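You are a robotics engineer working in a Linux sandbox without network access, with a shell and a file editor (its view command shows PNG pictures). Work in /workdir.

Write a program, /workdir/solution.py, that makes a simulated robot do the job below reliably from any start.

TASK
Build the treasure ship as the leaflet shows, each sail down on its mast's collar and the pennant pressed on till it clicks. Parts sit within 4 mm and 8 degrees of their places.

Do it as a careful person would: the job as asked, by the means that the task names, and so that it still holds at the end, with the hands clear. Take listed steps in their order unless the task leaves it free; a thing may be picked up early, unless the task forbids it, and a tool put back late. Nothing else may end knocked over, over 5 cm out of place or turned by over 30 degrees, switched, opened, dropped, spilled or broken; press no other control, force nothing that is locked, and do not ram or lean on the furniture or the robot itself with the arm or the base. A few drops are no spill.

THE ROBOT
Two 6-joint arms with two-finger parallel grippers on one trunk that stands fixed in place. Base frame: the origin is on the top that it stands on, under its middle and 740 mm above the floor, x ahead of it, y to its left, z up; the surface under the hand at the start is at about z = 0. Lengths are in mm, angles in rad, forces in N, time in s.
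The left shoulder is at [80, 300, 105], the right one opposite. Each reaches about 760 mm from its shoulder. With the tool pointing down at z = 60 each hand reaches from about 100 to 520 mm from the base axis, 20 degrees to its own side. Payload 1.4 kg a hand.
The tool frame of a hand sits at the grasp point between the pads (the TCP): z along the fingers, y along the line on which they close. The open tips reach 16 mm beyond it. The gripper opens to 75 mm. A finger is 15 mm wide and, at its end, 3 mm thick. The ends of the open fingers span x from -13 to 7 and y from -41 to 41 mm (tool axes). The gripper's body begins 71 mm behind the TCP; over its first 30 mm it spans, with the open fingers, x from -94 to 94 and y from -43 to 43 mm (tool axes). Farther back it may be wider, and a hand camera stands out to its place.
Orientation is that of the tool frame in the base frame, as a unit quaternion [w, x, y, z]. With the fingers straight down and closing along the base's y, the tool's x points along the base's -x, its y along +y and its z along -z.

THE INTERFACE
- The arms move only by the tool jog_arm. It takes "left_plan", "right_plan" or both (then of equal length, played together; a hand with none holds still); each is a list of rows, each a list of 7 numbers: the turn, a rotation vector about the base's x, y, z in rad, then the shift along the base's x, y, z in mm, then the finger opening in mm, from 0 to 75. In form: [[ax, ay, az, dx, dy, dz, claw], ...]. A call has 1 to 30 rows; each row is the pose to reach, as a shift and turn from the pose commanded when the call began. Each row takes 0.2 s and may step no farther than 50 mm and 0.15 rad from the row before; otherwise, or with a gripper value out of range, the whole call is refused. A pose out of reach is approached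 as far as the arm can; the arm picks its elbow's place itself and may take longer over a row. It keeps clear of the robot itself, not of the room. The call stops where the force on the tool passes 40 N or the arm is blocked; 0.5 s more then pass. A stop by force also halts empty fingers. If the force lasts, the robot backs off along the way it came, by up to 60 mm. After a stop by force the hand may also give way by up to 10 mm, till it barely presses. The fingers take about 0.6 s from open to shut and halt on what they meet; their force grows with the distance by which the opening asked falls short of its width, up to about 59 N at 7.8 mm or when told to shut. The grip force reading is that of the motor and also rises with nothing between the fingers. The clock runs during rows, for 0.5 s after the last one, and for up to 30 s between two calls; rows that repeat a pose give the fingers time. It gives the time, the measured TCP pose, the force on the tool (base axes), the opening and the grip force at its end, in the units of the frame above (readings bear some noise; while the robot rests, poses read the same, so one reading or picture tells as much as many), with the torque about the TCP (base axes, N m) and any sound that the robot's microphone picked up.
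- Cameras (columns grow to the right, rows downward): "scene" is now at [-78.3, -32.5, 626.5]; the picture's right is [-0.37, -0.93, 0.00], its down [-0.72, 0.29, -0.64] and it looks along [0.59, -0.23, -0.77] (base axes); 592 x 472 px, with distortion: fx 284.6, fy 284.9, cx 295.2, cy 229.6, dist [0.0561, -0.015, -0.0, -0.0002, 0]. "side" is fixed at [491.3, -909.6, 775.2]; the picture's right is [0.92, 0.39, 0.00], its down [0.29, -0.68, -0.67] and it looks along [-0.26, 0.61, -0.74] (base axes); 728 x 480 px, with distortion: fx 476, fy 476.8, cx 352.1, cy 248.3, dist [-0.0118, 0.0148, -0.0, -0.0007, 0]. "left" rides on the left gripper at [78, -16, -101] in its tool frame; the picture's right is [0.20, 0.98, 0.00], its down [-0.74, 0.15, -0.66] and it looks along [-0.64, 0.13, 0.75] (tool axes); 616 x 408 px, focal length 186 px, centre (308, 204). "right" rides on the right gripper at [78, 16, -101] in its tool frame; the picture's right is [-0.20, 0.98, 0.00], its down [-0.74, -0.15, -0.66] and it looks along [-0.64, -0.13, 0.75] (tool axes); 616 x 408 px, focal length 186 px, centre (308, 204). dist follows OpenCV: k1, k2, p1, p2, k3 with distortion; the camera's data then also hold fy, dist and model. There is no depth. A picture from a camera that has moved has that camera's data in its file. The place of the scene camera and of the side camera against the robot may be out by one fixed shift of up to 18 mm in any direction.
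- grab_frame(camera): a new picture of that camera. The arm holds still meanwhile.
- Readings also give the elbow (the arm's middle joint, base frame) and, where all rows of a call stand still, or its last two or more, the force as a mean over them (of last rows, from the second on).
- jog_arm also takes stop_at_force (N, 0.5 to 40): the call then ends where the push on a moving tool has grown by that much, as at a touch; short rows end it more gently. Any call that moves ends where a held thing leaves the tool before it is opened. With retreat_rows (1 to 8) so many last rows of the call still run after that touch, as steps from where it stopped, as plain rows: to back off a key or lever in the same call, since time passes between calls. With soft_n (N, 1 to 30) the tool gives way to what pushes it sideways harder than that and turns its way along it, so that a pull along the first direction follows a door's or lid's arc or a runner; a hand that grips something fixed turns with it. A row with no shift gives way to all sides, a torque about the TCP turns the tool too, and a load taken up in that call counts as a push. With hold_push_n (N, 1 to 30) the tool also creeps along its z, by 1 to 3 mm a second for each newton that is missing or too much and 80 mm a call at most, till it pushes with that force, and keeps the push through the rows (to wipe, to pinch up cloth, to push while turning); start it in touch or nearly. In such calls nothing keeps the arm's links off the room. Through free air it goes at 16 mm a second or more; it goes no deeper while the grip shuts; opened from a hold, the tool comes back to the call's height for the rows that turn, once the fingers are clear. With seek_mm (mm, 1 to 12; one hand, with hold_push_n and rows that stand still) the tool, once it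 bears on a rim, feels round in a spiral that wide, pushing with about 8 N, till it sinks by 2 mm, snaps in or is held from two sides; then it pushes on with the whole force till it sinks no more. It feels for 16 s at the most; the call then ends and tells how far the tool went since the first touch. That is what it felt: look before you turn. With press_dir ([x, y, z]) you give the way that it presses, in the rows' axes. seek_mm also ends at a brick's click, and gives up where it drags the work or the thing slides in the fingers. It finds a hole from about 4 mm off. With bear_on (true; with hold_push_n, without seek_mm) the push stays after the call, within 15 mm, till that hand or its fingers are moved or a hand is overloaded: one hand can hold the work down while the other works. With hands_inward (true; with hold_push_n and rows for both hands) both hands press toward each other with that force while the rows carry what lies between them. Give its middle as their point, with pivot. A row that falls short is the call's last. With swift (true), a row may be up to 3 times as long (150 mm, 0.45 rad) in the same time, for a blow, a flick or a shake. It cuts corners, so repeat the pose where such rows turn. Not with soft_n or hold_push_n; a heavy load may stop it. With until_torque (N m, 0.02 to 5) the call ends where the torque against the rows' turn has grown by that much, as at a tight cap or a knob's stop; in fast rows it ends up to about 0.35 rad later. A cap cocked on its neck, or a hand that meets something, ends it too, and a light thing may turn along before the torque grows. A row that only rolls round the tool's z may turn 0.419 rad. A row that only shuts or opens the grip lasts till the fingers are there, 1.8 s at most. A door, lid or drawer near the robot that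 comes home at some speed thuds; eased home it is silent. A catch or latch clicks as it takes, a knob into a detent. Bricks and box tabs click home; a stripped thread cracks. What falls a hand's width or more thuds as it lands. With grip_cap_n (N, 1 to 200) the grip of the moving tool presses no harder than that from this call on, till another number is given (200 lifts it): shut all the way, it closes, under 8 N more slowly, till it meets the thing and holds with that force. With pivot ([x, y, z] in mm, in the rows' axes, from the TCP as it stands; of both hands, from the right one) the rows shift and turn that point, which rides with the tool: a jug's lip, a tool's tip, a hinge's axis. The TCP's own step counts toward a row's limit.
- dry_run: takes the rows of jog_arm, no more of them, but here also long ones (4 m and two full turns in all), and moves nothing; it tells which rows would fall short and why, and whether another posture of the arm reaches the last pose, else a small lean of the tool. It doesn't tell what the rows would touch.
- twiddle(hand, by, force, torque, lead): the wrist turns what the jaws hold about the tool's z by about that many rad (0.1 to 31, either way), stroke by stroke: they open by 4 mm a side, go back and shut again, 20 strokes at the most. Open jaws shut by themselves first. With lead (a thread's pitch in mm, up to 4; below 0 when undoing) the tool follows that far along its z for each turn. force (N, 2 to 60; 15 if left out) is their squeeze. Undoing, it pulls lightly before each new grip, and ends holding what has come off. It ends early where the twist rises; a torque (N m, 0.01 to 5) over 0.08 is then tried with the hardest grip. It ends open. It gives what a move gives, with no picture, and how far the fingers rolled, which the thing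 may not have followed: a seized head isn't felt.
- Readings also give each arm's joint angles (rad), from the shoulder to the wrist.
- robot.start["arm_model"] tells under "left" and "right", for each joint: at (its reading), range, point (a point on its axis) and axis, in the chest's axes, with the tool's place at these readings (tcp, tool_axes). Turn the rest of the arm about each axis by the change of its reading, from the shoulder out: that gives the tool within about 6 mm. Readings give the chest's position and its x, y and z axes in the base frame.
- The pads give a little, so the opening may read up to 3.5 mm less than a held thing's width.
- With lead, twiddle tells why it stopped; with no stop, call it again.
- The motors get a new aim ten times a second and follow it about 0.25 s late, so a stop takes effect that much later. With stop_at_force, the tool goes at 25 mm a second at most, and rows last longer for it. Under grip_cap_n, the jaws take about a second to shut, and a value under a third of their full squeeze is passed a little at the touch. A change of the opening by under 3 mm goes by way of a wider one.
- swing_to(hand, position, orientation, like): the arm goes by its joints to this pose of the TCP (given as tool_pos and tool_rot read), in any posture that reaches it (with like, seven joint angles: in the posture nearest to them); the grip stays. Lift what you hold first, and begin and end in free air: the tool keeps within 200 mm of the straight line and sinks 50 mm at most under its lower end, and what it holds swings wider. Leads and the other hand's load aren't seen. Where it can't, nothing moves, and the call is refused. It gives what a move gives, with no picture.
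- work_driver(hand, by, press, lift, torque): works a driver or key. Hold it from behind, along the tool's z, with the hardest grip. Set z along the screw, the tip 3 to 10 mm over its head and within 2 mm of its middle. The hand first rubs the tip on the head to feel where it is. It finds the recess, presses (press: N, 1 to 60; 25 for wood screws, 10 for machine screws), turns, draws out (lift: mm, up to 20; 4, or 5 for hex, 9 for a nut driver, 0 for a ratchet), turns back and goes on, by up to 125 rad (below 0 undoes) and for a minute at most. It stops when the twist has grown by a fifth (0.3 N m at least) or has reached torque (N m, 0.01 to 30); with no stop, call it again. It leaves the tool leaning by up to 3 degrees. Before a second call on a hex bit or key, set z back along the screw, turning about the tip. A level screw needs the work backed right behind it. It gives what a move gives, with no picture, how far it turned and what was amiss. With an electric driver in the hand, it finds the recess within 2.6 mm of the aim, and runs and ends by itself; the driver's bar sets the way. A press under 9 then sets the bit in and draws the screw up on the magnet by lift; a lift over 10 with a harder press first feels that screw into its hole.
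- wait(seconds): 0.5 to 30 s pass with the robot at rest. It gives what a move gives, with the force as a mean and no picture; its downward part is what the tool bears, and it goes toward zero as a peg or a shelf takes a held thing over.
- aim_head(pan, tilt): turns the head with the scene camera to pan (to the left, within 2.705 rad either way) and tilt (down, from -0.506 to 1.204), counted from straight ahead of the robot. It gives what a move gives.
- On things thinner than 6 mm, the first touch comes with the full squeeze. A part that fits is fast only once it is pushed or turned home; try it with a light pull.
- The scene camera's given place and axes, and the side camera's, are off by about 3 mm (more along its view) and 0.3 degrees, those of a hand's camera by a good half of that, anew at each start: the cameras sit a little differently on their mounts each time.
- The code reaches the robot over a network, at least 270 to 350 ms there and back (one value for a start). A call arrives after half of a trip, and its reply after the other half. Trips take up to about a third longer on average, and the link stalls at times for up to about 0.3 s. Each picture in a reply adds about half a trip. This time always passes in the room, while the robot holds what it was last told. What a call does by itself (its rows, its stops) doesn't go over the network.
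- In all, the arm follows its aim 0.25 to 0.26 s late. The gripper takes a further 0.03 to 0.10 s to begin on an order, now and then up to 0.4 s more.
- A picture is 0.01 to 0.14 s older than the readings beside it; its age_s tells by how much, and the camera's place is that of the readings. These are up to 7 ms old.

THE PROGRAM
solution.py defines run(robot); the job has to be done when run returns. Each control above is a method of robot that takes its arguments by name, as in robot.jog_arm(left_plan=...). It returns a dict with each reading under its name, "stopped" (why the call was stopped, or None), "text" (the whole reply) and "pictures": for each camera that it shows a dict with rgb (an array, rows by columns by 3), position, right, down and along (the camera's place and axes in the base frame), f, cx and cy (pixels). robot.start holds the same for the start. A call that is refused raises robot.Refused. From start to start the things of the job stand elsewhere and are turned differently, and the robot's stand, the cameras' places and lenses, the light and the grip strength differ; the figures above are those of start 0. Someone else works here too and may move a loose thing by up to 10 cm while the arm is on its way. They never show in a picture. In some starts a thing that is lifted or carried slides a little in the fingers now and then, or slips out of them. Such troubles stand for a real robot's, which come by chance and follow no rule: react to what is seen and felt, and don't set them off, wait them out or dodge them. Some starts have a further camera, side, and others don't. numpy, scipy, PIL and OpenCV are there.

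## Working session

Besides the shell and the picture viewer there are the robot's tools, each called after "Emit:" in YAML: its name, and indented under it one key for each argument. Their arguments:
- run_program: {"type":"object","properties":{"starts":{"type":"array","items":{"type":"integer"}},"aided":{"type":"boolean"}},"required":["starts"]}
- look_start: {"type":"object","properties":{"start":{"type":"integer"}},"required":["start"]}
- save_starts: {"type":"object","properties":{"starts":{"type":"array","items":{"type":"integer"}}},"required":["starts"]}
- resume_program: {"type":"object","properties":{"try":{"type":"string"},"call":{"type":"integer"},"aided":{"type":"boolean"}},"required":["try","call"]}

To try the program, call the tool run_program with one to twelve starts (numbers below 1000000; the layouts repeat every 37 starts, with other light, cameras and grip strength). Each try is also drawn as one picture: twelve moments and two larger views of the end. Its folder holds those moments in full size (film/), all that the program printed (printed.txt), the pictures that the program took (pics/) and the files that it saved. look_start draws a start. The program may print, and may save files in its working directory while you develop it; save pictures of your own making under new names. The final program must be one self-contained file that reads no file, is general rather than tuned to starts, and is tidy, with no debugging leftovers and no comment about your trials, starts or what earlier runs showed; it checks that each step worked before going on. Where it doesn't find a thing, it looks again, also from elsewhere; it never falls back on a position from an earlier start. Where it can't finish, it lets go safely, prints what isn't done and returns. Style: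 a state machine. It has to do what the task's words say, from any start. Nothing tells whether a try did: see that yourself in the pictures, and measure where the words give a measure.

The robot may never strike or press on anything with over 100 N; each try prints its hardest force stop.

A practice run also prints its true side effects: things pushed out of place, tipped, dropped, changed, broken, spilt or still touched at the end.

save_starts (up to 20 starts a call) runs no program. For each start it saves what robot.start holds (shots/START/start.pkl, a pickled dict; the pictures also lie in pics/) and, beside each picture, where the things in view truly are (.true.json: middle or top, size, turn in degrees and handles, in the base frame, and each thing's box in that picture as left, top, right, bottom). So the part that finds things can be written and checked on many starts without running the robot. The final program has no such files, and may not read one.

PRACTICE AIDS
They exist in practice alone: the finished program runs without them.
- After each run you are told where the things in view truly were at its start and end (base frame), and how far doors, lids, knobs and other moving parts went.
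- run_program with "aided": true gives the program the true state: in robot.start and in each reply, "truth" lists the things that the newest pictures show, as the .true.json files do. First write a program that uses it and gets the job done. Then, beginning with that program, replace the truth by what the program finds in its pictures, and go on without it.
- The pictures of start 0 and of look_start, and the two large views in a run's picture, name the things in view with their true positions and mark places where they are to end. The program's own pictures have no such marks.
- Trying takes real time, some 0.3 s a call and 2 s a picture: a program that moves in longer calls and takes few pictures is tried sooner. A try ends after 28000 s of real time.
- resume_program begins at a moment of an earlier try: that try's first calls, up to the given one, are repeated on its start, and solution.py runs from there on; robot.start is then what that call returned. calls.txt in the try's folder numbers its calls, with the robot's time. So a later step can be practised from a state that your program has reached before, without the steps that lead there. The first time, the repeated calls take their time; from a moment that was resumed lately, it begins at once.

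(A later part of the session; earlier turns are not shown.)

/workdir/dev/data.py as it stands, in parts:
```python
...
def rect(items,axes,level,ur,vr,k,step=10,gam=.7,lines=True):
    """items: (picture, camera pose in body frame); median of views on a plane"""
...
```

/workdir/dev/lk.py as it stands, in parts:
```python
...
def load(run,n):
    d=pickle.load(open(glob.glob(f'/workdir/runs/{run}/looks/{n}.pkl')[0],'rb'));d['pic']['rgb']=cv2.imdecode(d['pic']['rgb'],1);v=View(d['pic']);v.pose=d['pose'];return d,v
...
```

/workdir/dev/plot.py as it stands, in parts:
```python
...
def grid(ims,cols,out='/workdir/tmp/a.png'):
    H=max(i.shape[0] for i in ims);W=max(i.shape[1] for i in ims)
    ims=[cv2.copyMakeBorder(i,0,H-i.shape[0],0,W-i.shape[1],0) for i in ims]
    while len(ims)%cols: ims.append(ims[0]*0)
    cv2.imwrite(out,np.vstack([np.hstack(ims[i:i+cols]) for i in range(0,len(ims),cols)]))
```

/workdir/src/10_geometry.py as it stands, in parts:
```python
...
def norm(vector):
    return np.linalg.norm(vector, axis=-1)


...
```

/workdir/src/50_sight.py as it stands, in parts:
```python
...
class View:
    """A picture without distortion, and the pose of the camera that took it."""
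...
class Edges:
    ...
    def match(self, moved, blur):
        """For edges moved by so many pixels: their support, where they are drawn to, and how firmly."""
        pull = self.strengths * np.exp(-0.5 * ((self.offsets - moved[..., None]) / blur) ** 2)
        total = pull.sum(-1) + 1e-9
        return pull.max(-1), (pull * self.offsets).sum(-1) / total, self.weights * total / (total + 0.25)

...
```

Emit:
run_program:
  starts: [4,8,9,10,18,29,34,36]
  aided: true

```text
start 4: the program ran to its end; ended at 532 s after 136 calls; force stops 0; side effects: none; picture: runs/014_start4/film.png
truly, at the start (base frame, mm): ship hull middle [342.0, 8.0, 29.0], turned -102.0 degrees; short mast middle [410.0, -215.0, 81.0], turned -90.0 degrees; small sail middle [211.0, -118.0, 37.0], turned -9.0 degrees; tall mast middle [410.0, -285.0, 108.0], turned -90.0 degrees; large sail middle [331.0, -248.0, 58.0], turned -90.0 degrees; short mast middle [410.0, -355.0, 81.0], turned -90.0 degrees; small sail middle [533.0, -437.0, 37.0], turned -174.0 degrees; ship cabin middle [219.0, 86.0, 14.0], turned -174.0 degrees; cabin roof middle [546.0, 319.0, 13.0], turned -79.0 degrees; treasure chest middle [235.0, 7.0, 15.0], turned 172.0 degrees; barrel middle [139.0, 204.0, 15.0], turned -55.0 degrees; barrel middle [234.0, 333.0, 23.0], turned -134.0 degrees; rudder middle [395.0, 383.0, 36.0], turned -90.0 degrees; masthead pennant middle [133.0, -262.0, 13.0], turned 111.0 degrees; ship rigging tray middle [325.0, -285.0, 13.0], turned -90.0 degrees; ship cargo tray middle [325.0, 325.0, 12.0], turned -90.0 degrees
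truly, at the end (base frame, mm): ship hull middle [342.0, 8.0, 29.0], turned -102.0 degrees; short mast middle [410.0, -215.0, 81.0], turned -90.0 degrees; small sail middle [211.0, -118.0, 37.0], turned -9.0 degrees; tall mast middle [410.0, -285.0, 108.0], turned -90.0 degrees; large sail middle [331.0, -248.0, 58.0], turned -90.0 degrees; short mast middle [410.0, -355.0, 81.0], turned -90.0 degrees; small sail middle [533.0, -437.0, 37.0], turned -174.0 degrees; ship cabin middle [219.0, 86.0, 14.0], turned -174.0 degrees; cabin roof middle [546.0, 319.0, 13.0], turned -79.0 degrees; treasure chest middle [235.0, 7.0, 15.0], turned 172.0 degrees; barrel middle [139.0, 204.0, 15.0], turned -55.0 degrees; barrel middle [234.0, 333.0, 23.0], turned -134.0 degrees; rudder middle [395.0, 383.0, 36.0], turned -90.0 degrees; masthead pennant middle [133.0, -262.0, 13.0], turned 111.0 degrees; ship cargo tray middle [325.0, 325.0, 12.0], turned -90.0 degrees
['rudder'] 136 872 274

start 8: the program ran to its end; ended at 285 s after 84 calls; force stops 38, the hardest at 50 N; side effects: none; picture: runs/014_start8/film.png
truly, at the start (base frame, mm): ship hull middle [381.0, -78.0, 29.0], turned -96.0 degrees; short mast middle [425.0, -298.0, 81.0], turned -88.0 degrees; small sail middle [330.0, -560.0, 37.0], turned 30.0 degrees; tall mast middle [428.0, -369.0, 108.0], turned -88.0 degrees; large sail middle [348.0, -334.0, 58.0], turned -88.0 degrees; short mast middle [430.0, -439.0, 81.0], turned -88.0 degrees; small sail middle [169.0, -195.0, 37.0], turned 17.0 degrees; ship cabin middle [162.0, 65.0, 14.0], turned -91.0 degrees; cabin roof middle [491.0, 228.0, 16.0], turned 148.0 degrees; treasure chest middle [244.0, -44.0, 15.0], turned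 169.0 degrees; barrel middle [181.0, 136.0, 15.0], turned -180.0 degrees; barrel middle [254.0, 246.0, 23.0], turned 124.0 degrees; rudder middle [284.0, 298.0, 36.0], turned 1.0 degrees; masthead pennant middle [480.0, -404.0, 13.0], turned -75.0 degrees; ship cargo tray middle [344.0, 230.0, 12.0], turned 1.0 degrees; ship rigging tray middle [343.0, -372.0, 13.0], turned -88.0 degrees
truly, at the end (base frame, mm): ship hull middle [381.0, -78.0, 29.0], turned -96.0 degrees; short mast middle [425.0, -299.0, 81.0], turned -88.0 degrees; small sail middle [330.0, -560.0, 37.0], turned 30.0 degrees; tall mast middle [428.0, -369.0, 108.0], turned -88.0 degrees; large sail middle [348.0, -334.0, 58.0], turned -88.0 degrees; short mast middle [430.0, -439.0, 81.0], turned -88.0 degrees; small sail middle [169.0, -195.0, 37.0], turned 17.0 degrees; ship cabin middle [162.0, 65.0, 14.0], turned -91.0 degrees; cabin roof middle [491.0, 228.0, 16.0], turned 148.0 degrees; treasure chest middle [244.0, -44.0, 15.0], turned 169.0 degrees; barrel middle [181.0, 136.0, 15.0], turned -180.0 degrees; barrel middle [254.0, 246.0, 23.0], turned 124.0 degrees; rudder middle [284.0, 298.0, 36.0], turned 1.0 degrees; masthead pennant middle [480.0, -404.0, 13.0], turned -75.0 degrees
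['barrel', 'cabin', 'roof', 'rudder'] 84 454 91

start 9: the program ran to its end; ended at 696 s after 145 calls; force stops 0; side effects: none; picture: runs/014_start9/film.png
truly, at the start (base frame, mm): ship hull middle [357.0, 112.0, 29.0], turned -89.0 degrees; short mast middle [410.0, -115.0, 81.0], turned -90.0 degrees; small sail middle [476.0, -39.0, 9.0], turned -131.0 degrees; tall mast middle [410.0, -185.0, 108.0], turned -90.0 degrees; large sail middle [331.0, -148.0, 58.0], turned -90.0 degrees; short mast middle [410.0, -255.0, 81.0], turned -90.0 degrees; small sail middle [270.0, -275.0, 45.0], turned -36.0 degrees; ship cabin middle [255.0, 188.0, 14.0], turned 109.0 degrees; cabin roof middle [276.0, 432.0, 21.0], turned -141.0 degrees; treasure chest middle [145.0, 178.0, 15.0], turned -105.0 degrees; barrel middle [138.0, 547.0, 15.0], turned -26.0 degrees; barrel middle [450.0, 533.0, 23.0], turned -76.0 degrees; rudder middle [414.0, 492.0, 36.0], turned -93.0 degrees; masthead pennant middle [231.0, 71.0, 13.0], turned -58.0 degrees; ship rigging tray middle [325.0, -185.0, 13.0], turned -90.0 degrees; ship cargo tray middle [342.0, 438.0, 12.0], turned -93.0 degrees
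truly, at the end (base frame, mm): ship hull middle [357.0, 112.0, 29.0], turned -89.0 degrees; short mast middle [410.0, -115.0, 81.0], turned -90.0 degrees; small sail middle [476.0, -39.0, 9.0], turned -131.0 degrees; tall mast middle [410.0, -185.0, 108.0], turned -90.0 degrees; large sail middle [331.0, -148.0, 58.0], turned -90.0 degrees; short mast middle [410.0, -255.0, 81.0], turned -90.0 degrees; small sail middle [270.0, -275.0, 45.0], turned -36.0 degrees; ship cabin middle [255.0, 188.0, 14.0], turned 109.0 degrees; cabin roof middle [276.0, 432.0, 21.0], turned -141.0 degrees; treasure chest middle [145.0, 178.0, 15.0], turned -105.0 degrees; barrel middle [138.0, 547.0, 15.0], turned -26.0 degrees; barrel middle [450.0, 533.0, 23.0], turned -76.0 degrees; rudder middle [414.0, 492.0, 36.0], turned -93.0 degrees; masthead pennant middle [231.0, 71.0, 13.0], turned -58.0 degrees; ship cargo tray middle [342.0, 438.0, 12.0], turned -93.0 degrees
['rudder', 'small sail'] 145 1070 334

start 10: the program ran to its end; ended at 503 s after 140 calls; force stops 0; side effects: none; picture: runs/014_start10/film.png
truly, at the start (base frame, mm): ship hull middle [326.0, 48.0, 29.0], turned 122.0 degrees; short mast middle [410.0, -165.0, 81.0], turned -90.0 degrees; small sail middle [162.0, -279.0, 37.0], turned -105.0 degrees; tall mast middle [410.0, -235.0, 108.0], turned -90.0 degrees; large sail middle [331.0, -198.0, 58.0], turned -90.0 degrees; short mast middle [410.0, -305.0, 81.0], turned -90.0 degrees; small sail middle [257.0, -270.0, 45.0], turned 113.0 degrees; ship cabin middle [528.0, 512.0, 14.0], turned 110.0 degrees; cabin roof middle [162.0, 124.0, 13.0], turned -93.0 degrees; treasure chest middle [275.0, 437.0, 23.0], turned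 120.0 degrees; barrel middle [321.0, 227.0, 15.0], turned -93.0 degrees; barrel middle [472.0, 336.0, 15.0], turned 80.0 degrees; rudder middle [395.0, 433.0, 36.0], turned -90.0 degrees; masthead pennant middle [461.0, -140.0, 13.0], turned -73.0 degrees; ship rigging tray middle [325.0, -235.0, 13.0], turned -90.0 degrees; ship cargo tray middle [325.0, 375.0, 12.0], turned -90.0 degrees
truly, at the end (base frame, mm): ship hull middle [326.0, 48.0, 29.0], turned 122.0 degrees; short mast middle [410.0, -165.0, 81.0], turned -90.0 degrees; small sail middle [162.0, -279.0, 37.0], turned -105.0 degrees; tall mast middle [410.0, -235.0, 108.0], turned -90.0 degrees; large sail middle [331.0, -198.0, 58.0], turned -90.0 degrees; short mast middle [410.0, -305.0, 81.0], turned -90.0 degrees; small sail middle [257.0, -270.0, 45.0], turned 113.0 degrees; ship cabin middle [528.0, 512.0, 14.0], turned 110.0 degrees; cabin roof middle [162.0, 124.0, 13.0], turned -93.0 degrees; treasure chest middle [275.0, 437.0, 23.0], turned 120.0 degrees; barrel middle [321.0, 227.0, 15.0], turned -93.0 degrees; barrel middle [472.0, 336.0, 15.0], turned 80.0 degrees; rudder middle [395.0, 433.0, 36.0], turned -90.0 degrees; masthead pennant middle [461.0, -140.0, 13.0], turned -73.0 degrees; ship cargo tray middle [325.0, 375.0, 12.0], turned -90.0 degrees
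['rudder'] 140 721 141

start 18: the program ran to its end; ended at 368 s after 96 calls; force stops 4, the hardest at 40 N; side effects: none; picture: runs/014_start18/film.png
truly, at the start (base frame, mm): ship hull middle [319.0, -105.0, 29.0], turned 152.0 degrees; short mast middle [366.0, -292.0, 81.0], turned -75.0 degrees; small sail middle [208.0, -242.0, 37.0], turned 170.0 degrees; tall mast middle [383.0, -360.0, 108.0], turned -75.0 degrees; large sail middle [298.0, -344.0, 58.0], turned -75.0 degrees; short mast middle [401.0, -428.0, 81.0], turned -75.0 degrees; small sail middle [217.0, -435.0, 45.0], turned -110.0 degrees; ship cabin middle [357.0, 382.0, 14.0], turned -84.0 degrees; cabin roof middle [150.0, 88.0, 13.0], turned -140.0 degrees; treasure chest middle [294.0, 242.0, 23.0], turned -79.0 degrees; barrel middle [282.0, 42.0, 15.0], turned -149.0 degrees; barrel middle [410.0, 39.0, 15.0], turned -130.0 degrees; rudder middle [402.0, 284.0, 36.0], turned -89.0 degrees; masthead pennant middle [545.0, -313.0, 13.0], turned 92.0 degrees; ship cargo tray middle [333.0, 225.0, 12.0], turned -89.0 degrees; ship rigging tray middle [301.0, -381.0, 13.0], turned -75.0 degrees
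truly, at the end (base frame, mm): ship hull middle [319.0, -105.0, 29.0], turned 152.0 degrees; short mast middle [366.0, -292.0, 81.0], turned -75.0 degrees; small sail middle [208.0, -242.0, 37.0], turned 170.0 degrees; tall mast middle [383.0, -360.0, 108.0], turned -75.0 degrees; large sail middle [298.0, -344.0, 58.0], turned -75.0 degrees; short mast middle [401.0, -428.0, 81.0], turned -75.0 degrees; small sail middle [217.0, -435.0, 45.0], turned -110.0 degrees; ship cabin middle [357.0, 382.0, 14.0], turned -84.0 degrees; cabin roof middle [150.0, 88.0, 13.0], turned -140.0 degrees; treasure chest middle [294.0, 242.0, 23.0], turned -79.0 degrees; barrel middle [282.0, 42.0, 15.0], turned -149.0 degrees; barrel middle [410.0, 39.0, 15.0], turned -130.0 degrees; rudder middle [402.0, 284.0, 36.0], turned -89.0 degrees; masthead pennant middle [545.0, -313.0, 13.0], turned 92.0 degrees; ship cargo tray middle [333.0, 225.0, 12.0], turned -89.0 degrees; ship rigging tray middle [301.0, -381.0, 13.0], turned -75.0 degrees
['rudder', 'small sail', 'large sail', 'pennant'] 96 590 150

start 29: the program ran to its end; ended at 182 s after 66 calls; force stops 58, the hardest at 51 N; side effects: none; picture: runs/014_start29/film.png
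truly, at the start (base frame, mm): ship hull middle [286.0, -258.0, 29.0], turned 178.0 degrees; short mast middle [410.0, -415.0, 81.0], turned -90.0 degrees; small sail middle [134.0, -460.0, 37.0], turned -146.0 degrees; tall mast middle [412.0, -481.0, 108.0], turned -95.0 degrees; large sail middle [331.0, -448.0, 58.0], turned -90.0 degrees; short mast middle [410.0, -555.0, 81.0], turned -90.0 degrees; small sail middle [460.0, -621.0, 37.0], turned 64.0 degrees; ship cabin middle [188.0, -19.0, 14.0], turned 93.0 degrees; cabin roof middle [142.0, -131.0, 13.0], turned 148.0 degrees; treasure chest middle [94.0, 59.0, 15.0], turned 125.0 degrees; barrel middle [338.0, 37.0, 23.0], turned 6.0 degrees; barrel middle [361.0, -127.0, 15.0], turned -136.0 degrees; rudder middle [410.0, 189.0, 36.0], turned -87.0 degrees; masthead pennant middle [205.0, -646.0, 13.0], turned 166.0 degrees; ship cargo tray middle [343.0, 128.0, 12.0], turned -87.0 degrees; ship rigging tray middle [325.0, -485.0, 13.0], turned -90.0 degrees
truly, at the end (base frame, mm): ship hull middle [286.0, -258.0, 29.0], turned 178.0 degrees; short mast middle [410.0, -415.0, 81.0], turned -90.0 degrees; small sail middle [134.0, -460.0, 37.0], turned -146.0 degrees; tall mast middle [412.0, -481.0, 108.0], turned -95.0 degrees; large sail middle [331.0, -448.0, 58.0], turned -90.0 degrees; short mast middle [410.0, -555.0, 81.0], turned -90.0 degrees; small sail middle [460.0, -621.0, 37.0], turned 64.0 degrees; ship cabin middle [188.0, -19.0, 14.0], turned 93.0 degrees; cabin roof middle [142.0, -131.0, 13.0], turned 148.0 degrees; treasure chest middle [94.0, 59.0, 15.0], turned 125.0 degrees; barrel middle [338.0, 37.0, 23.0], turned 6.0 degrees; barrel middle [361.0, -127.0, 15.0], turned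 -136.0 degrees; rudder middle [410.0, 189.0, 36.0], turned -87.0 degrees; masthead pennant middle [205.0, -646.0, 13.0], turned 166.0 degrees; ship rigging tray middle [325.0, -485.0, 13.0], turned -90.0 degrees
['barrel', 'barrel', 'chest', 'cabin', 'roof', 'rudder', 'short mast', 'tall mast', 'short mast', 'small sail', 'small sail', 'large sail', 'pennant'] 66 255 33

start 34: the program ran to its end; ended at 195 s after 68 calls; force stops 58, the hardest at 48 N; side effects: none; picture: runs/014_start34/film.png
truly, at the start (base frame, mm): ship hull middle [331.0, -88.0, 29.0], turned 178.0 degrees; short mast middle [359.0, -397.0, 81.0], turned -77.0 degrees; small sail middle [249.0, -281.0, 37.0], turned -87.0 degrees; tall mast middle [375.0, -465.0, 108.0], turned -77.0 degrees; large sail middle [290.0, -448.0, 58.0], turned -77.0 degrees; short mast middle [392.0, -533.0, 81.0], turned -77.0 degrees; small sail middle [318.0, -563.0, 45.0], turned -101.0 degrees; ship cabin middle [138.0, -42.0, 14.0], turned 60.0 degrees; cabin roof middle [544.0, 211.0, 13.0], turned -15.0 degrees; treasure chest middle [132.0, 165.0, 15.0], turned 113.0 degrees; barrel middle [328.0, 115.0, 23.0], turned -49.0 degrees; barrel middle [243.0, 206.0, 23.0], turned -26.0 degrees; rudder middle [395.0, 183.0, 36.0], turned -90.0 degrees; masthead pennant middle [626.0, -533.0, 13.0], turned -123.0 degrees; ship rigging tray middle [293.0, -485.0, 13.0], turned -77.0 degrees; ship cargo tray middle [325.0, 125.0, 12.0], turned -90.0 degrees
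truly, at the end (base frame, mm): ship hull middle [331.0, -88.0, 29.0], turned 178.0 degrees; short mast middle [359.0, -397.0, 81.0], turned -77.0 degrees; small sail middle [249.0, -281.0, 37.0], turned -87.0 degrees; tall mast middle [375.0, -465.0, 108.0], turned -77.0 degrees; large sail middle [290.0, -448.0, 58.0], turned -77.0 degrees; short mast middle [392.0, -533.0, 81.0], turned -77.0 degrees; small sail middle [318.0, -563.0, 45.0], turned -101.0 degrees; ship cabin middle [138.0, -42.0, 14.0], turned 60.0 degrees; cabin roof middle [544.0, 211.0, 13.0], turned -15.0 degrees; treasure chest middle [132.0, 165.0, 15.0], turned 113.0 degrees; barrel middle [328.0, 115.0, 23.0], turned -49.0 degrees; barrel middle [243.0, 206.0, 23.0], turned -26.0 degrees; rudder middle [395.0, 183.0, 36.0], turned -90.0 degrees; masthead pennant middle [626.0, -533.0, 13.0], turned -123.0 degrees; ship rigging tray middle [293.0, -485.0, 13.0], turned -77.0 degrees
['barrel', 'barrel', 'chest', 'cabin', 'roof', 'rudder', 'short mast', 'tall mast', 'short mast', 'small sail', 'small sail', 'large sail', 'pennant'] 68 268 34

start 36: the program ran to its end; ended at 553 s after 145 calls; force stops 4, the hardest at 40 N; side effects: none; picture: runs/014_start36/film.png
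truly, at the start (base frame, mm): ship hull middle [350.0, -45.0, 29.0], turned -96.0 degrees; short mast middle [410.0, -265.0, 81.0], turned -90.0 degrees; small sail middle [207.0, -82.0, 37.0], turned 114.0 degrees; tall mast middle [414.0, -335.0, 108.0], turned -90.0 degrees; large sail middle [331.0, -298.0, 58.0], turned -90.0 degrees; short mast middle [410.0, -405.0, 81.0], turned -90.0 degrees; small sail middle [274.0, -511.0, 37.0], turned 40.0 degrees; ship cabin middle [174.0, 30.0, 14.0], turned 12.0 degrees; cabin roof middle [66.0, 171.0, 13.0], turned 109.0 degrees; treasure chest middle [253.0, 93.0, 15.0], turned -6.0 degrees; barrel middle [579.0, 236.0, 15.0], turned 73.0 degrees; barrel middle [352.0, 381.0, 23.0], turned 3.0 degrees; rudder middle [395.0, 333.0, 36.0], turned -90.0 degrees; masthead pennant middle [195.0, -314.0, 17.0], turned 153.0 degrees; ship rigging tray middle [325.0, -335.0, 13.0], turned -90.0 degrees; ship cargo tray middle [325.0, 275.0, 12.0], turned -90.0 degrees
truly, at the end (base frame, mm): ship hull middle [350.0, -45.0, 29.0], turned -96.0 degrees; short mast middle [410.0, -265.0, 81.0], turned -90.0 degrees; small sail middle [207.0, -82.0, 37.0], turned 114.0 degrees; tall mast middle [410.0, -335.0, 108.0], turned -91.0 degrees; large sail middle [331.0, -298.0, 58.0], turned -90.0 degrees; short mast middle [410.0, -405.0, 81.0], turned -90.0 degrees; small sail middle [274.0, -511.0, 37.0], turned 40.0 degrees; ship cabin middle [174.0, 30.0, 14.0], turned 12.0 degrees; cabin roof middle [66.0, 171.0, 13.0], turned 109.0 degrees; treasure chest middle [253.0, 93.0, 15.0], turned -6.0 degrees; barrel middle [579.0, 236.0, 15.0], turned 73.0 degrees; barrel middle [352.0, 381.0, 23.0], turned 3.0 degrees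; rudder middle [395.0, 333.0, 36.0], turned -90.0 degrees; masthead pennant middle [195.0, -314.0, 17.0], turned 153.0 degrees; ship cargo tray middle [325.0, 275.0, 12.0], turned -90.0 degrees
['rudder'] 145 833 208
```

```bash
cd /workdir; for i in 29 8 18; do grep -n -m3 "TEXT" runs/014_start$i/log.txt | cut -c1-260; done; grep TEXT runs/014_start*/log.txt | cut -d' ' -f3- | sed 's/[0-9.]\+/N/g' | sort | uniq -c | sort -rn | head -6 | cut -c1-200; grep -v TEXT runs/014_start29/log.txt | head -8 | cut -c1-200; grep -c "search:" runs/014_start*/log.txt | tr '\n' ' '
```

```text
6:9/34 TEXT stops so far: 1, the hardest at 40 N
7:9/34 TEXT stopped in row 11 (left hand): the force on the tool passed its limit at 40 N (the readings are from after the stop); the commanded pose is now the measured one
9:10/36 TEXT stops so far: 2, the hardest at 40 N
8:15/59 TEXT stops so far: 1, the hardest at 40 N
9:15/59 TEXT stopped in row 5 (left hand): the force on the tool passed its limit at 40 N (the readings are from after the stop); the commanded pose is now the measured one
11:16/61 TEXT stops so far: 2, the hardest at 40 N
8:15/59 TEXT stops so far: 1, the hardest at 40 N
9:15/59 TEXT stopped in row 7 (left hand): the force on the tool passed its limit at 40 N (the readings are from after the stop); the commanded pose is now the measured one
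11:16/61 TEXT stops so far: 2, the hardest at 40 N
    292 stops so far: N, the hardest at N N
    162 stopped in row N (left hand): the force on the tool passed its limit at N N (the readings are from after the stop); the commanded pose is now the measured one
     37 the left forearm leant on something, up to N N
     28 hardest press of base, trunk or arm so far: N N
     19 stopped in row N (left hand): the arm was blocked; the commanded pose is now the measured one
     13 stopped in row N (left hand): the arm was blocked (forearm on something outside); the commanded pose is now the measured one
1/0 fingers left 0.97 [-1.6  0.4 -0.9]
3/6 fingers left 0.73 [-1.4  0.3 -1.3]
4/6 fingers right 0.95 [ 0.8 -0.4 -0.6]
6/12 fingers right 0.91 [ 0.7 -0.5 -0.9]
8/14 look s | leaflet 0.88  | cargo tray 0.68  | rigging tray 0.68  | hull 0.63 e7.0,2.3,0.0 y-0 t0/0 z0
9/34 search: the left arm stopped: stopped in row 11 (left hand): the force on the tool passed its limit at 40 N (the readings are from after the stop); the commanded pose is now the measured one
10/36 search: the left arm stopped: stopped in row 6 (left hand): the force on the tool passed its limit at 40 N (the readings are from after the stop); the commanded pose is now the measured one
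11/39 search: the left arm stopped: stopped in row 8 (left hand): the force on the tool passed its limit at 48 N (the readings are from after the stop); the commanded pose is now the measured one
runs/014_start10/log.txt:0 runs/014_start18/log.txt:36 runs/014_start29/log.txt:58 runs/014_start34/log.txt:58 runs/014_start36/log.txt:4 runs/014_start4/log.txt:0 runs/014_start8/log.txt:45 runs/014_start9/log.txt:0 
```

```bash
cd /workdir; ls runs/014_start29/film runs/014_start8/film runs/014_start18/film| tr '\n' ' '; grep -h "search:" runs/014_start18/log.txt | cut -d' ' -f2- | cut -c1-60| sort | uniq -c; cd dev; python - <<'E'
from plot import *
import glob
grid([cv2.resize(cv2.imread(sorted(glob.glob(f'../runs/014_start{i}/film/*'))[n])[:,60:-60],None,fx=.8,fy=.8) for i,n in((29,2),(8,3),(34,2))],3)
E
```

```text
runs/014_start18/film: 00_0s.png 01_14s.png 02_57s.png 03_68s.png 04_87s.png 05_120s.png 06_152s.png 07_187s.png 08_226s.png 09_253s.png 10_297s.png 11_368s.png  runs/014_start29/film: 00_0s.png 01_12s.png 02_41s.png 03_56s.png 04_70s.png 05_82s.png 06_98s.png 07_111s.png 08_127s.png 09_143s.png 10_171s.png 11_182s.png  runs/014_start8/film: 00_0s.png 01_14s.png 02_45s.png 03_70s.png 04_88s.png 05_113s.png 06_134s.png 07_162s.png 08_185s.png 09_221s.png 10_250s.png 11_285s.png       1 search: the left arm stopped: out of reach
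      1 search: the left arm stopped: stopped in row 13 (left hand):
     13 search: the left arm stopped: stopped in row 4 (left hand): 
      5 search: the left arm stopped: stopped in row 5 (left hand): 
      4 search: the left arm stopped: stopped in row 6 (left hand): 
      2 search: the left arm stopped: stopped in row 7 (left hand): 
      4 search: the left arm stopped: stopped in row 8 (left hand): 
      6 search: the left arm stopped: stopped in row 9 (left hand): 
```

View /workdir/tmp/a.png

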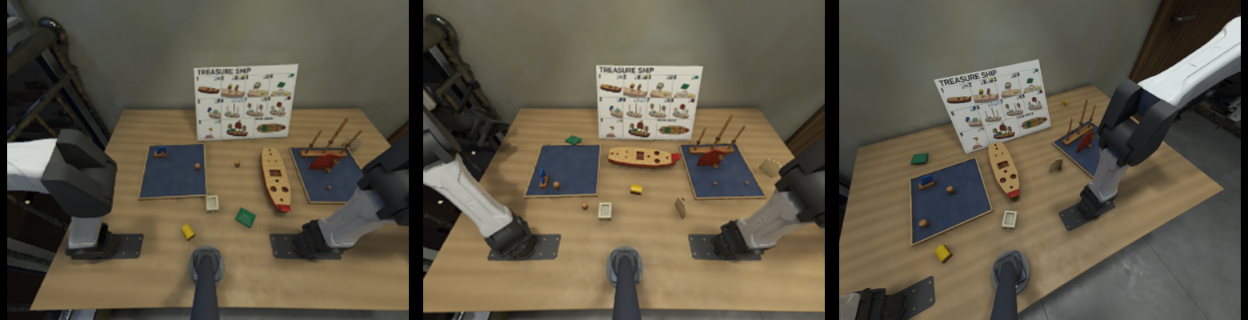

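```bash
cd /workdir/dev; python - <<'E'
from lk import *
for i in (4,8,9,10,18,29,34,36): print(i,[(k[0],p[:2,3].round().tolist()) for k,p in pickle.load(open(f'../runs/014_start{i}/found.pkl','rb')) if k=='leaflet'],end=' ')
ims=[]
for i,z in((6,0),(6,-740),(0,0),(0,-740)):
    p=pickle.load(open(f'/workdir/shots/{i}/start.pkl','rb'))['pictures']['scene'];v=View(p)
    im=rect([(p,v.pose)],(1,0),z,(-1600,1600),(-500,1100),.2,step=200);ims.append(im)
grid(ims,2)
E
```

```text
4 [('l', [611.0, 8.0])] 8 [('l', [598.0, -99.0])] 9 [('l', [618.0, 126.0])] 10 [('l', [606.0, 45.0])] 18 [('l', [601.0, -57.0])] 29 [('l', [616.0, -158.0])] 34 [('l', [590.0, -172.0])] 36 [('l', [595.0, -55.0])] 
```

View /workdir/tmp/a.png

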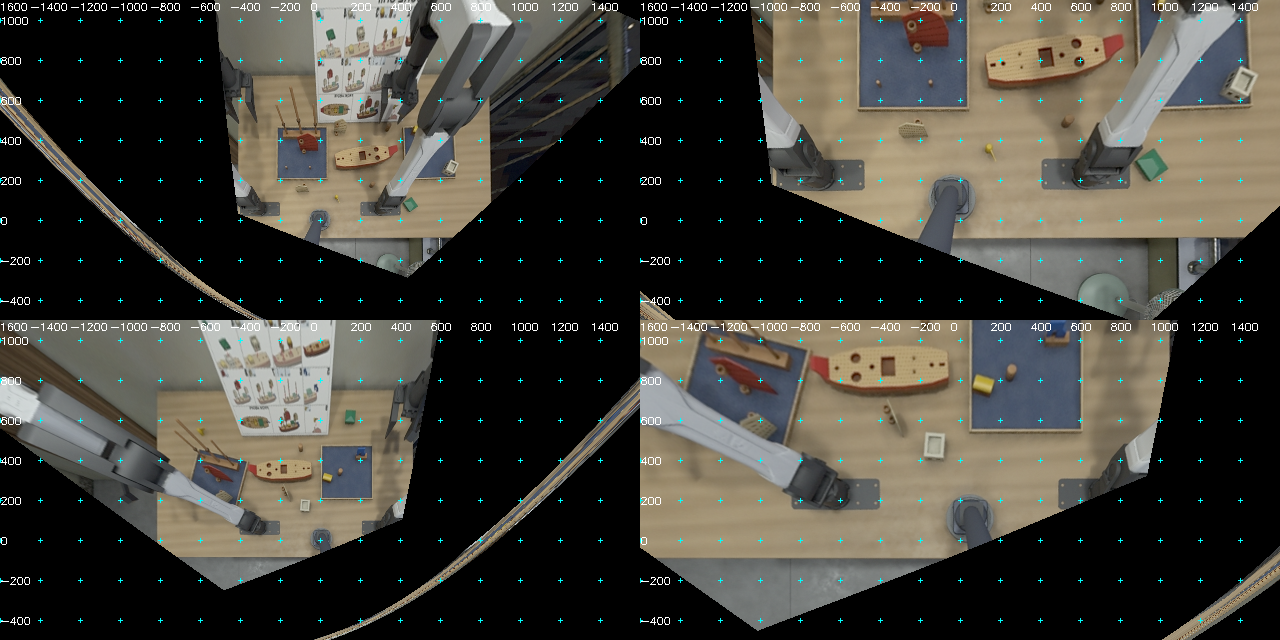

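```bash
cd /workdir
cat > tmp/sus.py <<'E'
import glob,re,sys,collections,numpy as np
D=collections.defaultdict(list)
for f in glob.glob(f'/workdir/runs/{sys.argv[1]}_start*/suspects.txt'):
    for l in open(f):
        m=re.match(r'(\d+) (\w+) (.*) \|(\S+) (\S+)\| \[.*\] ?(e(\S+) y(\S+))?',l)
        ok=bool(m[6]) and np.linalg.norm(eval(m[7]))<9 and abs(float(m[8]))<25
        D[m[3],m[2],ok].append(float(m[4] if m[2]=='spot' else m[5]))
for k in sorted({k[0] for k in D}):
    print('%-11s'%k,*['%s%s n%d %s'%(t,'+' if ok else '-',len(D[k,t,ok]),np.percentile(D[k,t,ok] or [0],(10,50,100)).round(2)) for t in('spot','again') for ok in(1,0)])
E
python tmp/sus.py 014; grep -h found runs/014_start{4,9,36}/log.txt | cut -d' ' -f1,3- | tr '\n' ';'; grep -h rudder runs/014_start4/suspects.txt | head -5; grep "look" runs/014_start4/log.txt | head -8 | cut -c1-150
```

```text
barrel      spot+ n13 [0.54 0.67 0.83] spot- n10 [0.41 0.51 0.76] again+ n10 [0.51 0.72 0.91] again- n4 [0.39 0.63 0.66]
cabin       spot+ n10 [0.61 0.72 0.84] spot- n8 [0.42 0.48 0.51] again+ n5 [0.6  0.73 0.81] again- n3 [0.17 0.17 0.21]
chest       spot+ n12 [0.69 0.73 0.87] spot- n6 [0.42 0.45 0.47] again+ n8 [0.06 0.67 0.85] again- n0 [0. 0. 0.]
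large sail  spot+ n6 [0.62 0.68 0.83] spot- n3 [0.42 0.48 0.72] again+ n4 [0.61 0.73 0.82] again- n2 [0.51 0.58 0.67]
pennant     spot+ n9 [0.68 0.74 0.78] spot- n37 [0.41 0.43 0.78] again+ n4 [0.68 0.7  0.81] again- n3 [0.28 0.32 0.74]
roof        spot+ n9 [0.58 0.72 0.81] spot- n3 [0.58 0.6  0.67] again+ n5 [0.68 0.72 0.78] again- n0 [0. 0. 0.]
rudder      spot+ n0 [0. 0. 0.] spot- n365 [0.42 0.49 0.82] again+ n0 [0. 0. 0.] again- n809 [0.01 0.07 0.53]
short mast  spot+ n0 [0. 0. 0.] spot- n173 [0.43 0.58 0.78] again+ n0 [0. 0. 0.] again- n183 [0.01 0.08 0.77]
small sail  spot+ n13 [0.61 0.71 0.77] spot- n263 [0.41 0.47 0.79] again+ n5 [0.59 0.64 0.84] again- n445 [0.01 0.08 0.82]
tall mast   spot+ n0 [0. 0. 0.] spot- n110 [0.43 0.51 0.81] again+ n0 [0. 0. 0.] again- n114 [0.01 0.1  0.66]
18/74 barrel e-4.0,6.3,-0.0 y0 t0/0 z0;20/83 roof e-2.8,-0.1,0.0 y-0 t1/0 z0;25/104 short mast e74.0,-392.5,-8.0 y0 t1/0 z8;32/131 cabin e-5.2,3.8,0.1 y0 t0/0 z0;32/131 barrel e-4.1,4.7,0.0 y0 t0/0 z8;34/140 chest e-4.2,3.3,-0.5 y-1 t0/0 z0;37/152 small sail e-117.9,-169.0,0.0 y-6 t0/0 z0;41/165 small sail e-18.5,-336.1,-0.0 y136 t0/0 z0;43/170 short mast e106.3,-413.3,-8.0 y0 t1/0 z8;43/170 tall mast e91.3,-461.5,-8.0 y0 t0/0 z8;91/334 pennant e-3.5,3.4,0.1 y-4 t180/0 z0;93/343 large sail e-3.4,3.7,-0.0 y-0 t0/0 z8;18/65 roof e2.7,-0.4,0.0 y0 t1/0 z8;18/65 barrel e3.2,-0.8,-0.0 y0 t0/0 z8;20/74 barrel e3.3,0.3,-0.0 y0 t1/0 z0;25/99 tall mast e44.6,-434.5,-8.0 y0 t0/0 z8;25/99 short mast e23.5,-465.9,-8.0 y0 t0/0 z8;29/115 short mast e194.7,-445.4,-8.0 y0 t0/0 z8;34/139 chest e3.1,-0.6,-0.5 y-1 t3/0 z0;34/139 cabin e2.6,0.2,0.0 y-0 t0/0 z0;36/144 pennant e2.1,-0.4,0.0 y-1 t0/0 z0;40/160 small sail e1.8,-2.0,0.0 y-0 t1/0 z8;40/160 large sail e1.3,-0.8,0.1 y0 t0/0 z8;22/88 barrel e2.5,0.2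,-0.0 y0 t3/0 z8;24/97 barrel e3.7,1.0,-0.0 y0 t0/0 z0;28/116 chest e2.5,-1.2,-1.2 y-1 t2/0 z0;28/116 small sail e1.8,-1.7,0.0 y1 t1/0 z0;28/116 cabin e2.2,-2.5,0.0 y-0 t0/0 z0;38/156 short mast e88.7,-368.1,-8.0 y0 t1/0 z8;40/163 tall mast e110.0,-455.6,-8.6 y0 t5/0 z8;40/163 short mast e84.3,-364.8,-8.0 y0 t1/0 z8;43/176 roof e-2.9,0.4,0.1 y-1 t1/0 z0;50/206 small sail e-2.2,-5.4,-0.1 y-1 t1/0 z0;52/215 pennant e-1.6,-2.5,-4.0 y3 t1/12 z0;54/224 large sail e-1.8,-6.3,0.0 y-0 t0/0 z8;10 spot rudder |0.71 0.00| [118. 780.  28.] e-277.0,397.0,-8.0 y-170 t0/1 z7
10 spot rudder |0.68 0.00| [139. 693.  28.] e-256.0,310.0,-8.0 y-170 t0/1 z7
10 spot rudder |0.71 0.00| [118. 777.  28.] e-277.0,394.0,-8.0 y10 t0/1 z7
10 spot rudder |0.69 0.00| [133. 717.  28.] e-262.0,334.0,-8.0 y10 t0/1 z7
10 spot rudder |0.72 0.00| [130. 735.  28.] e-265.0,352.0,-8.0 y-150 t0/1 z7
8/14 look s | cargo tray 0.81  | rigging tray 0.75  | hull 0.71 e-4.6,-0.6,0.0 y0 t0/0 z0 | leaflet 0.66 
10/33 look l | cargo tray 0.86 
13/47 look r | hull 0.32* e-3.3,1.0,0.0 y0 t0/0 z0
16/62 look l | cargo tray 0.81  | hull 0.71 e-4.4,1.2,-0.0 y-0 t0/0 z0
18/74 look l | hull 0.84 e-5.6,0.3,-0.0 y-0 t0/0 z0
20/83 look l
23/96 look r
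25/104 look r | rigging tray 0.87 
```

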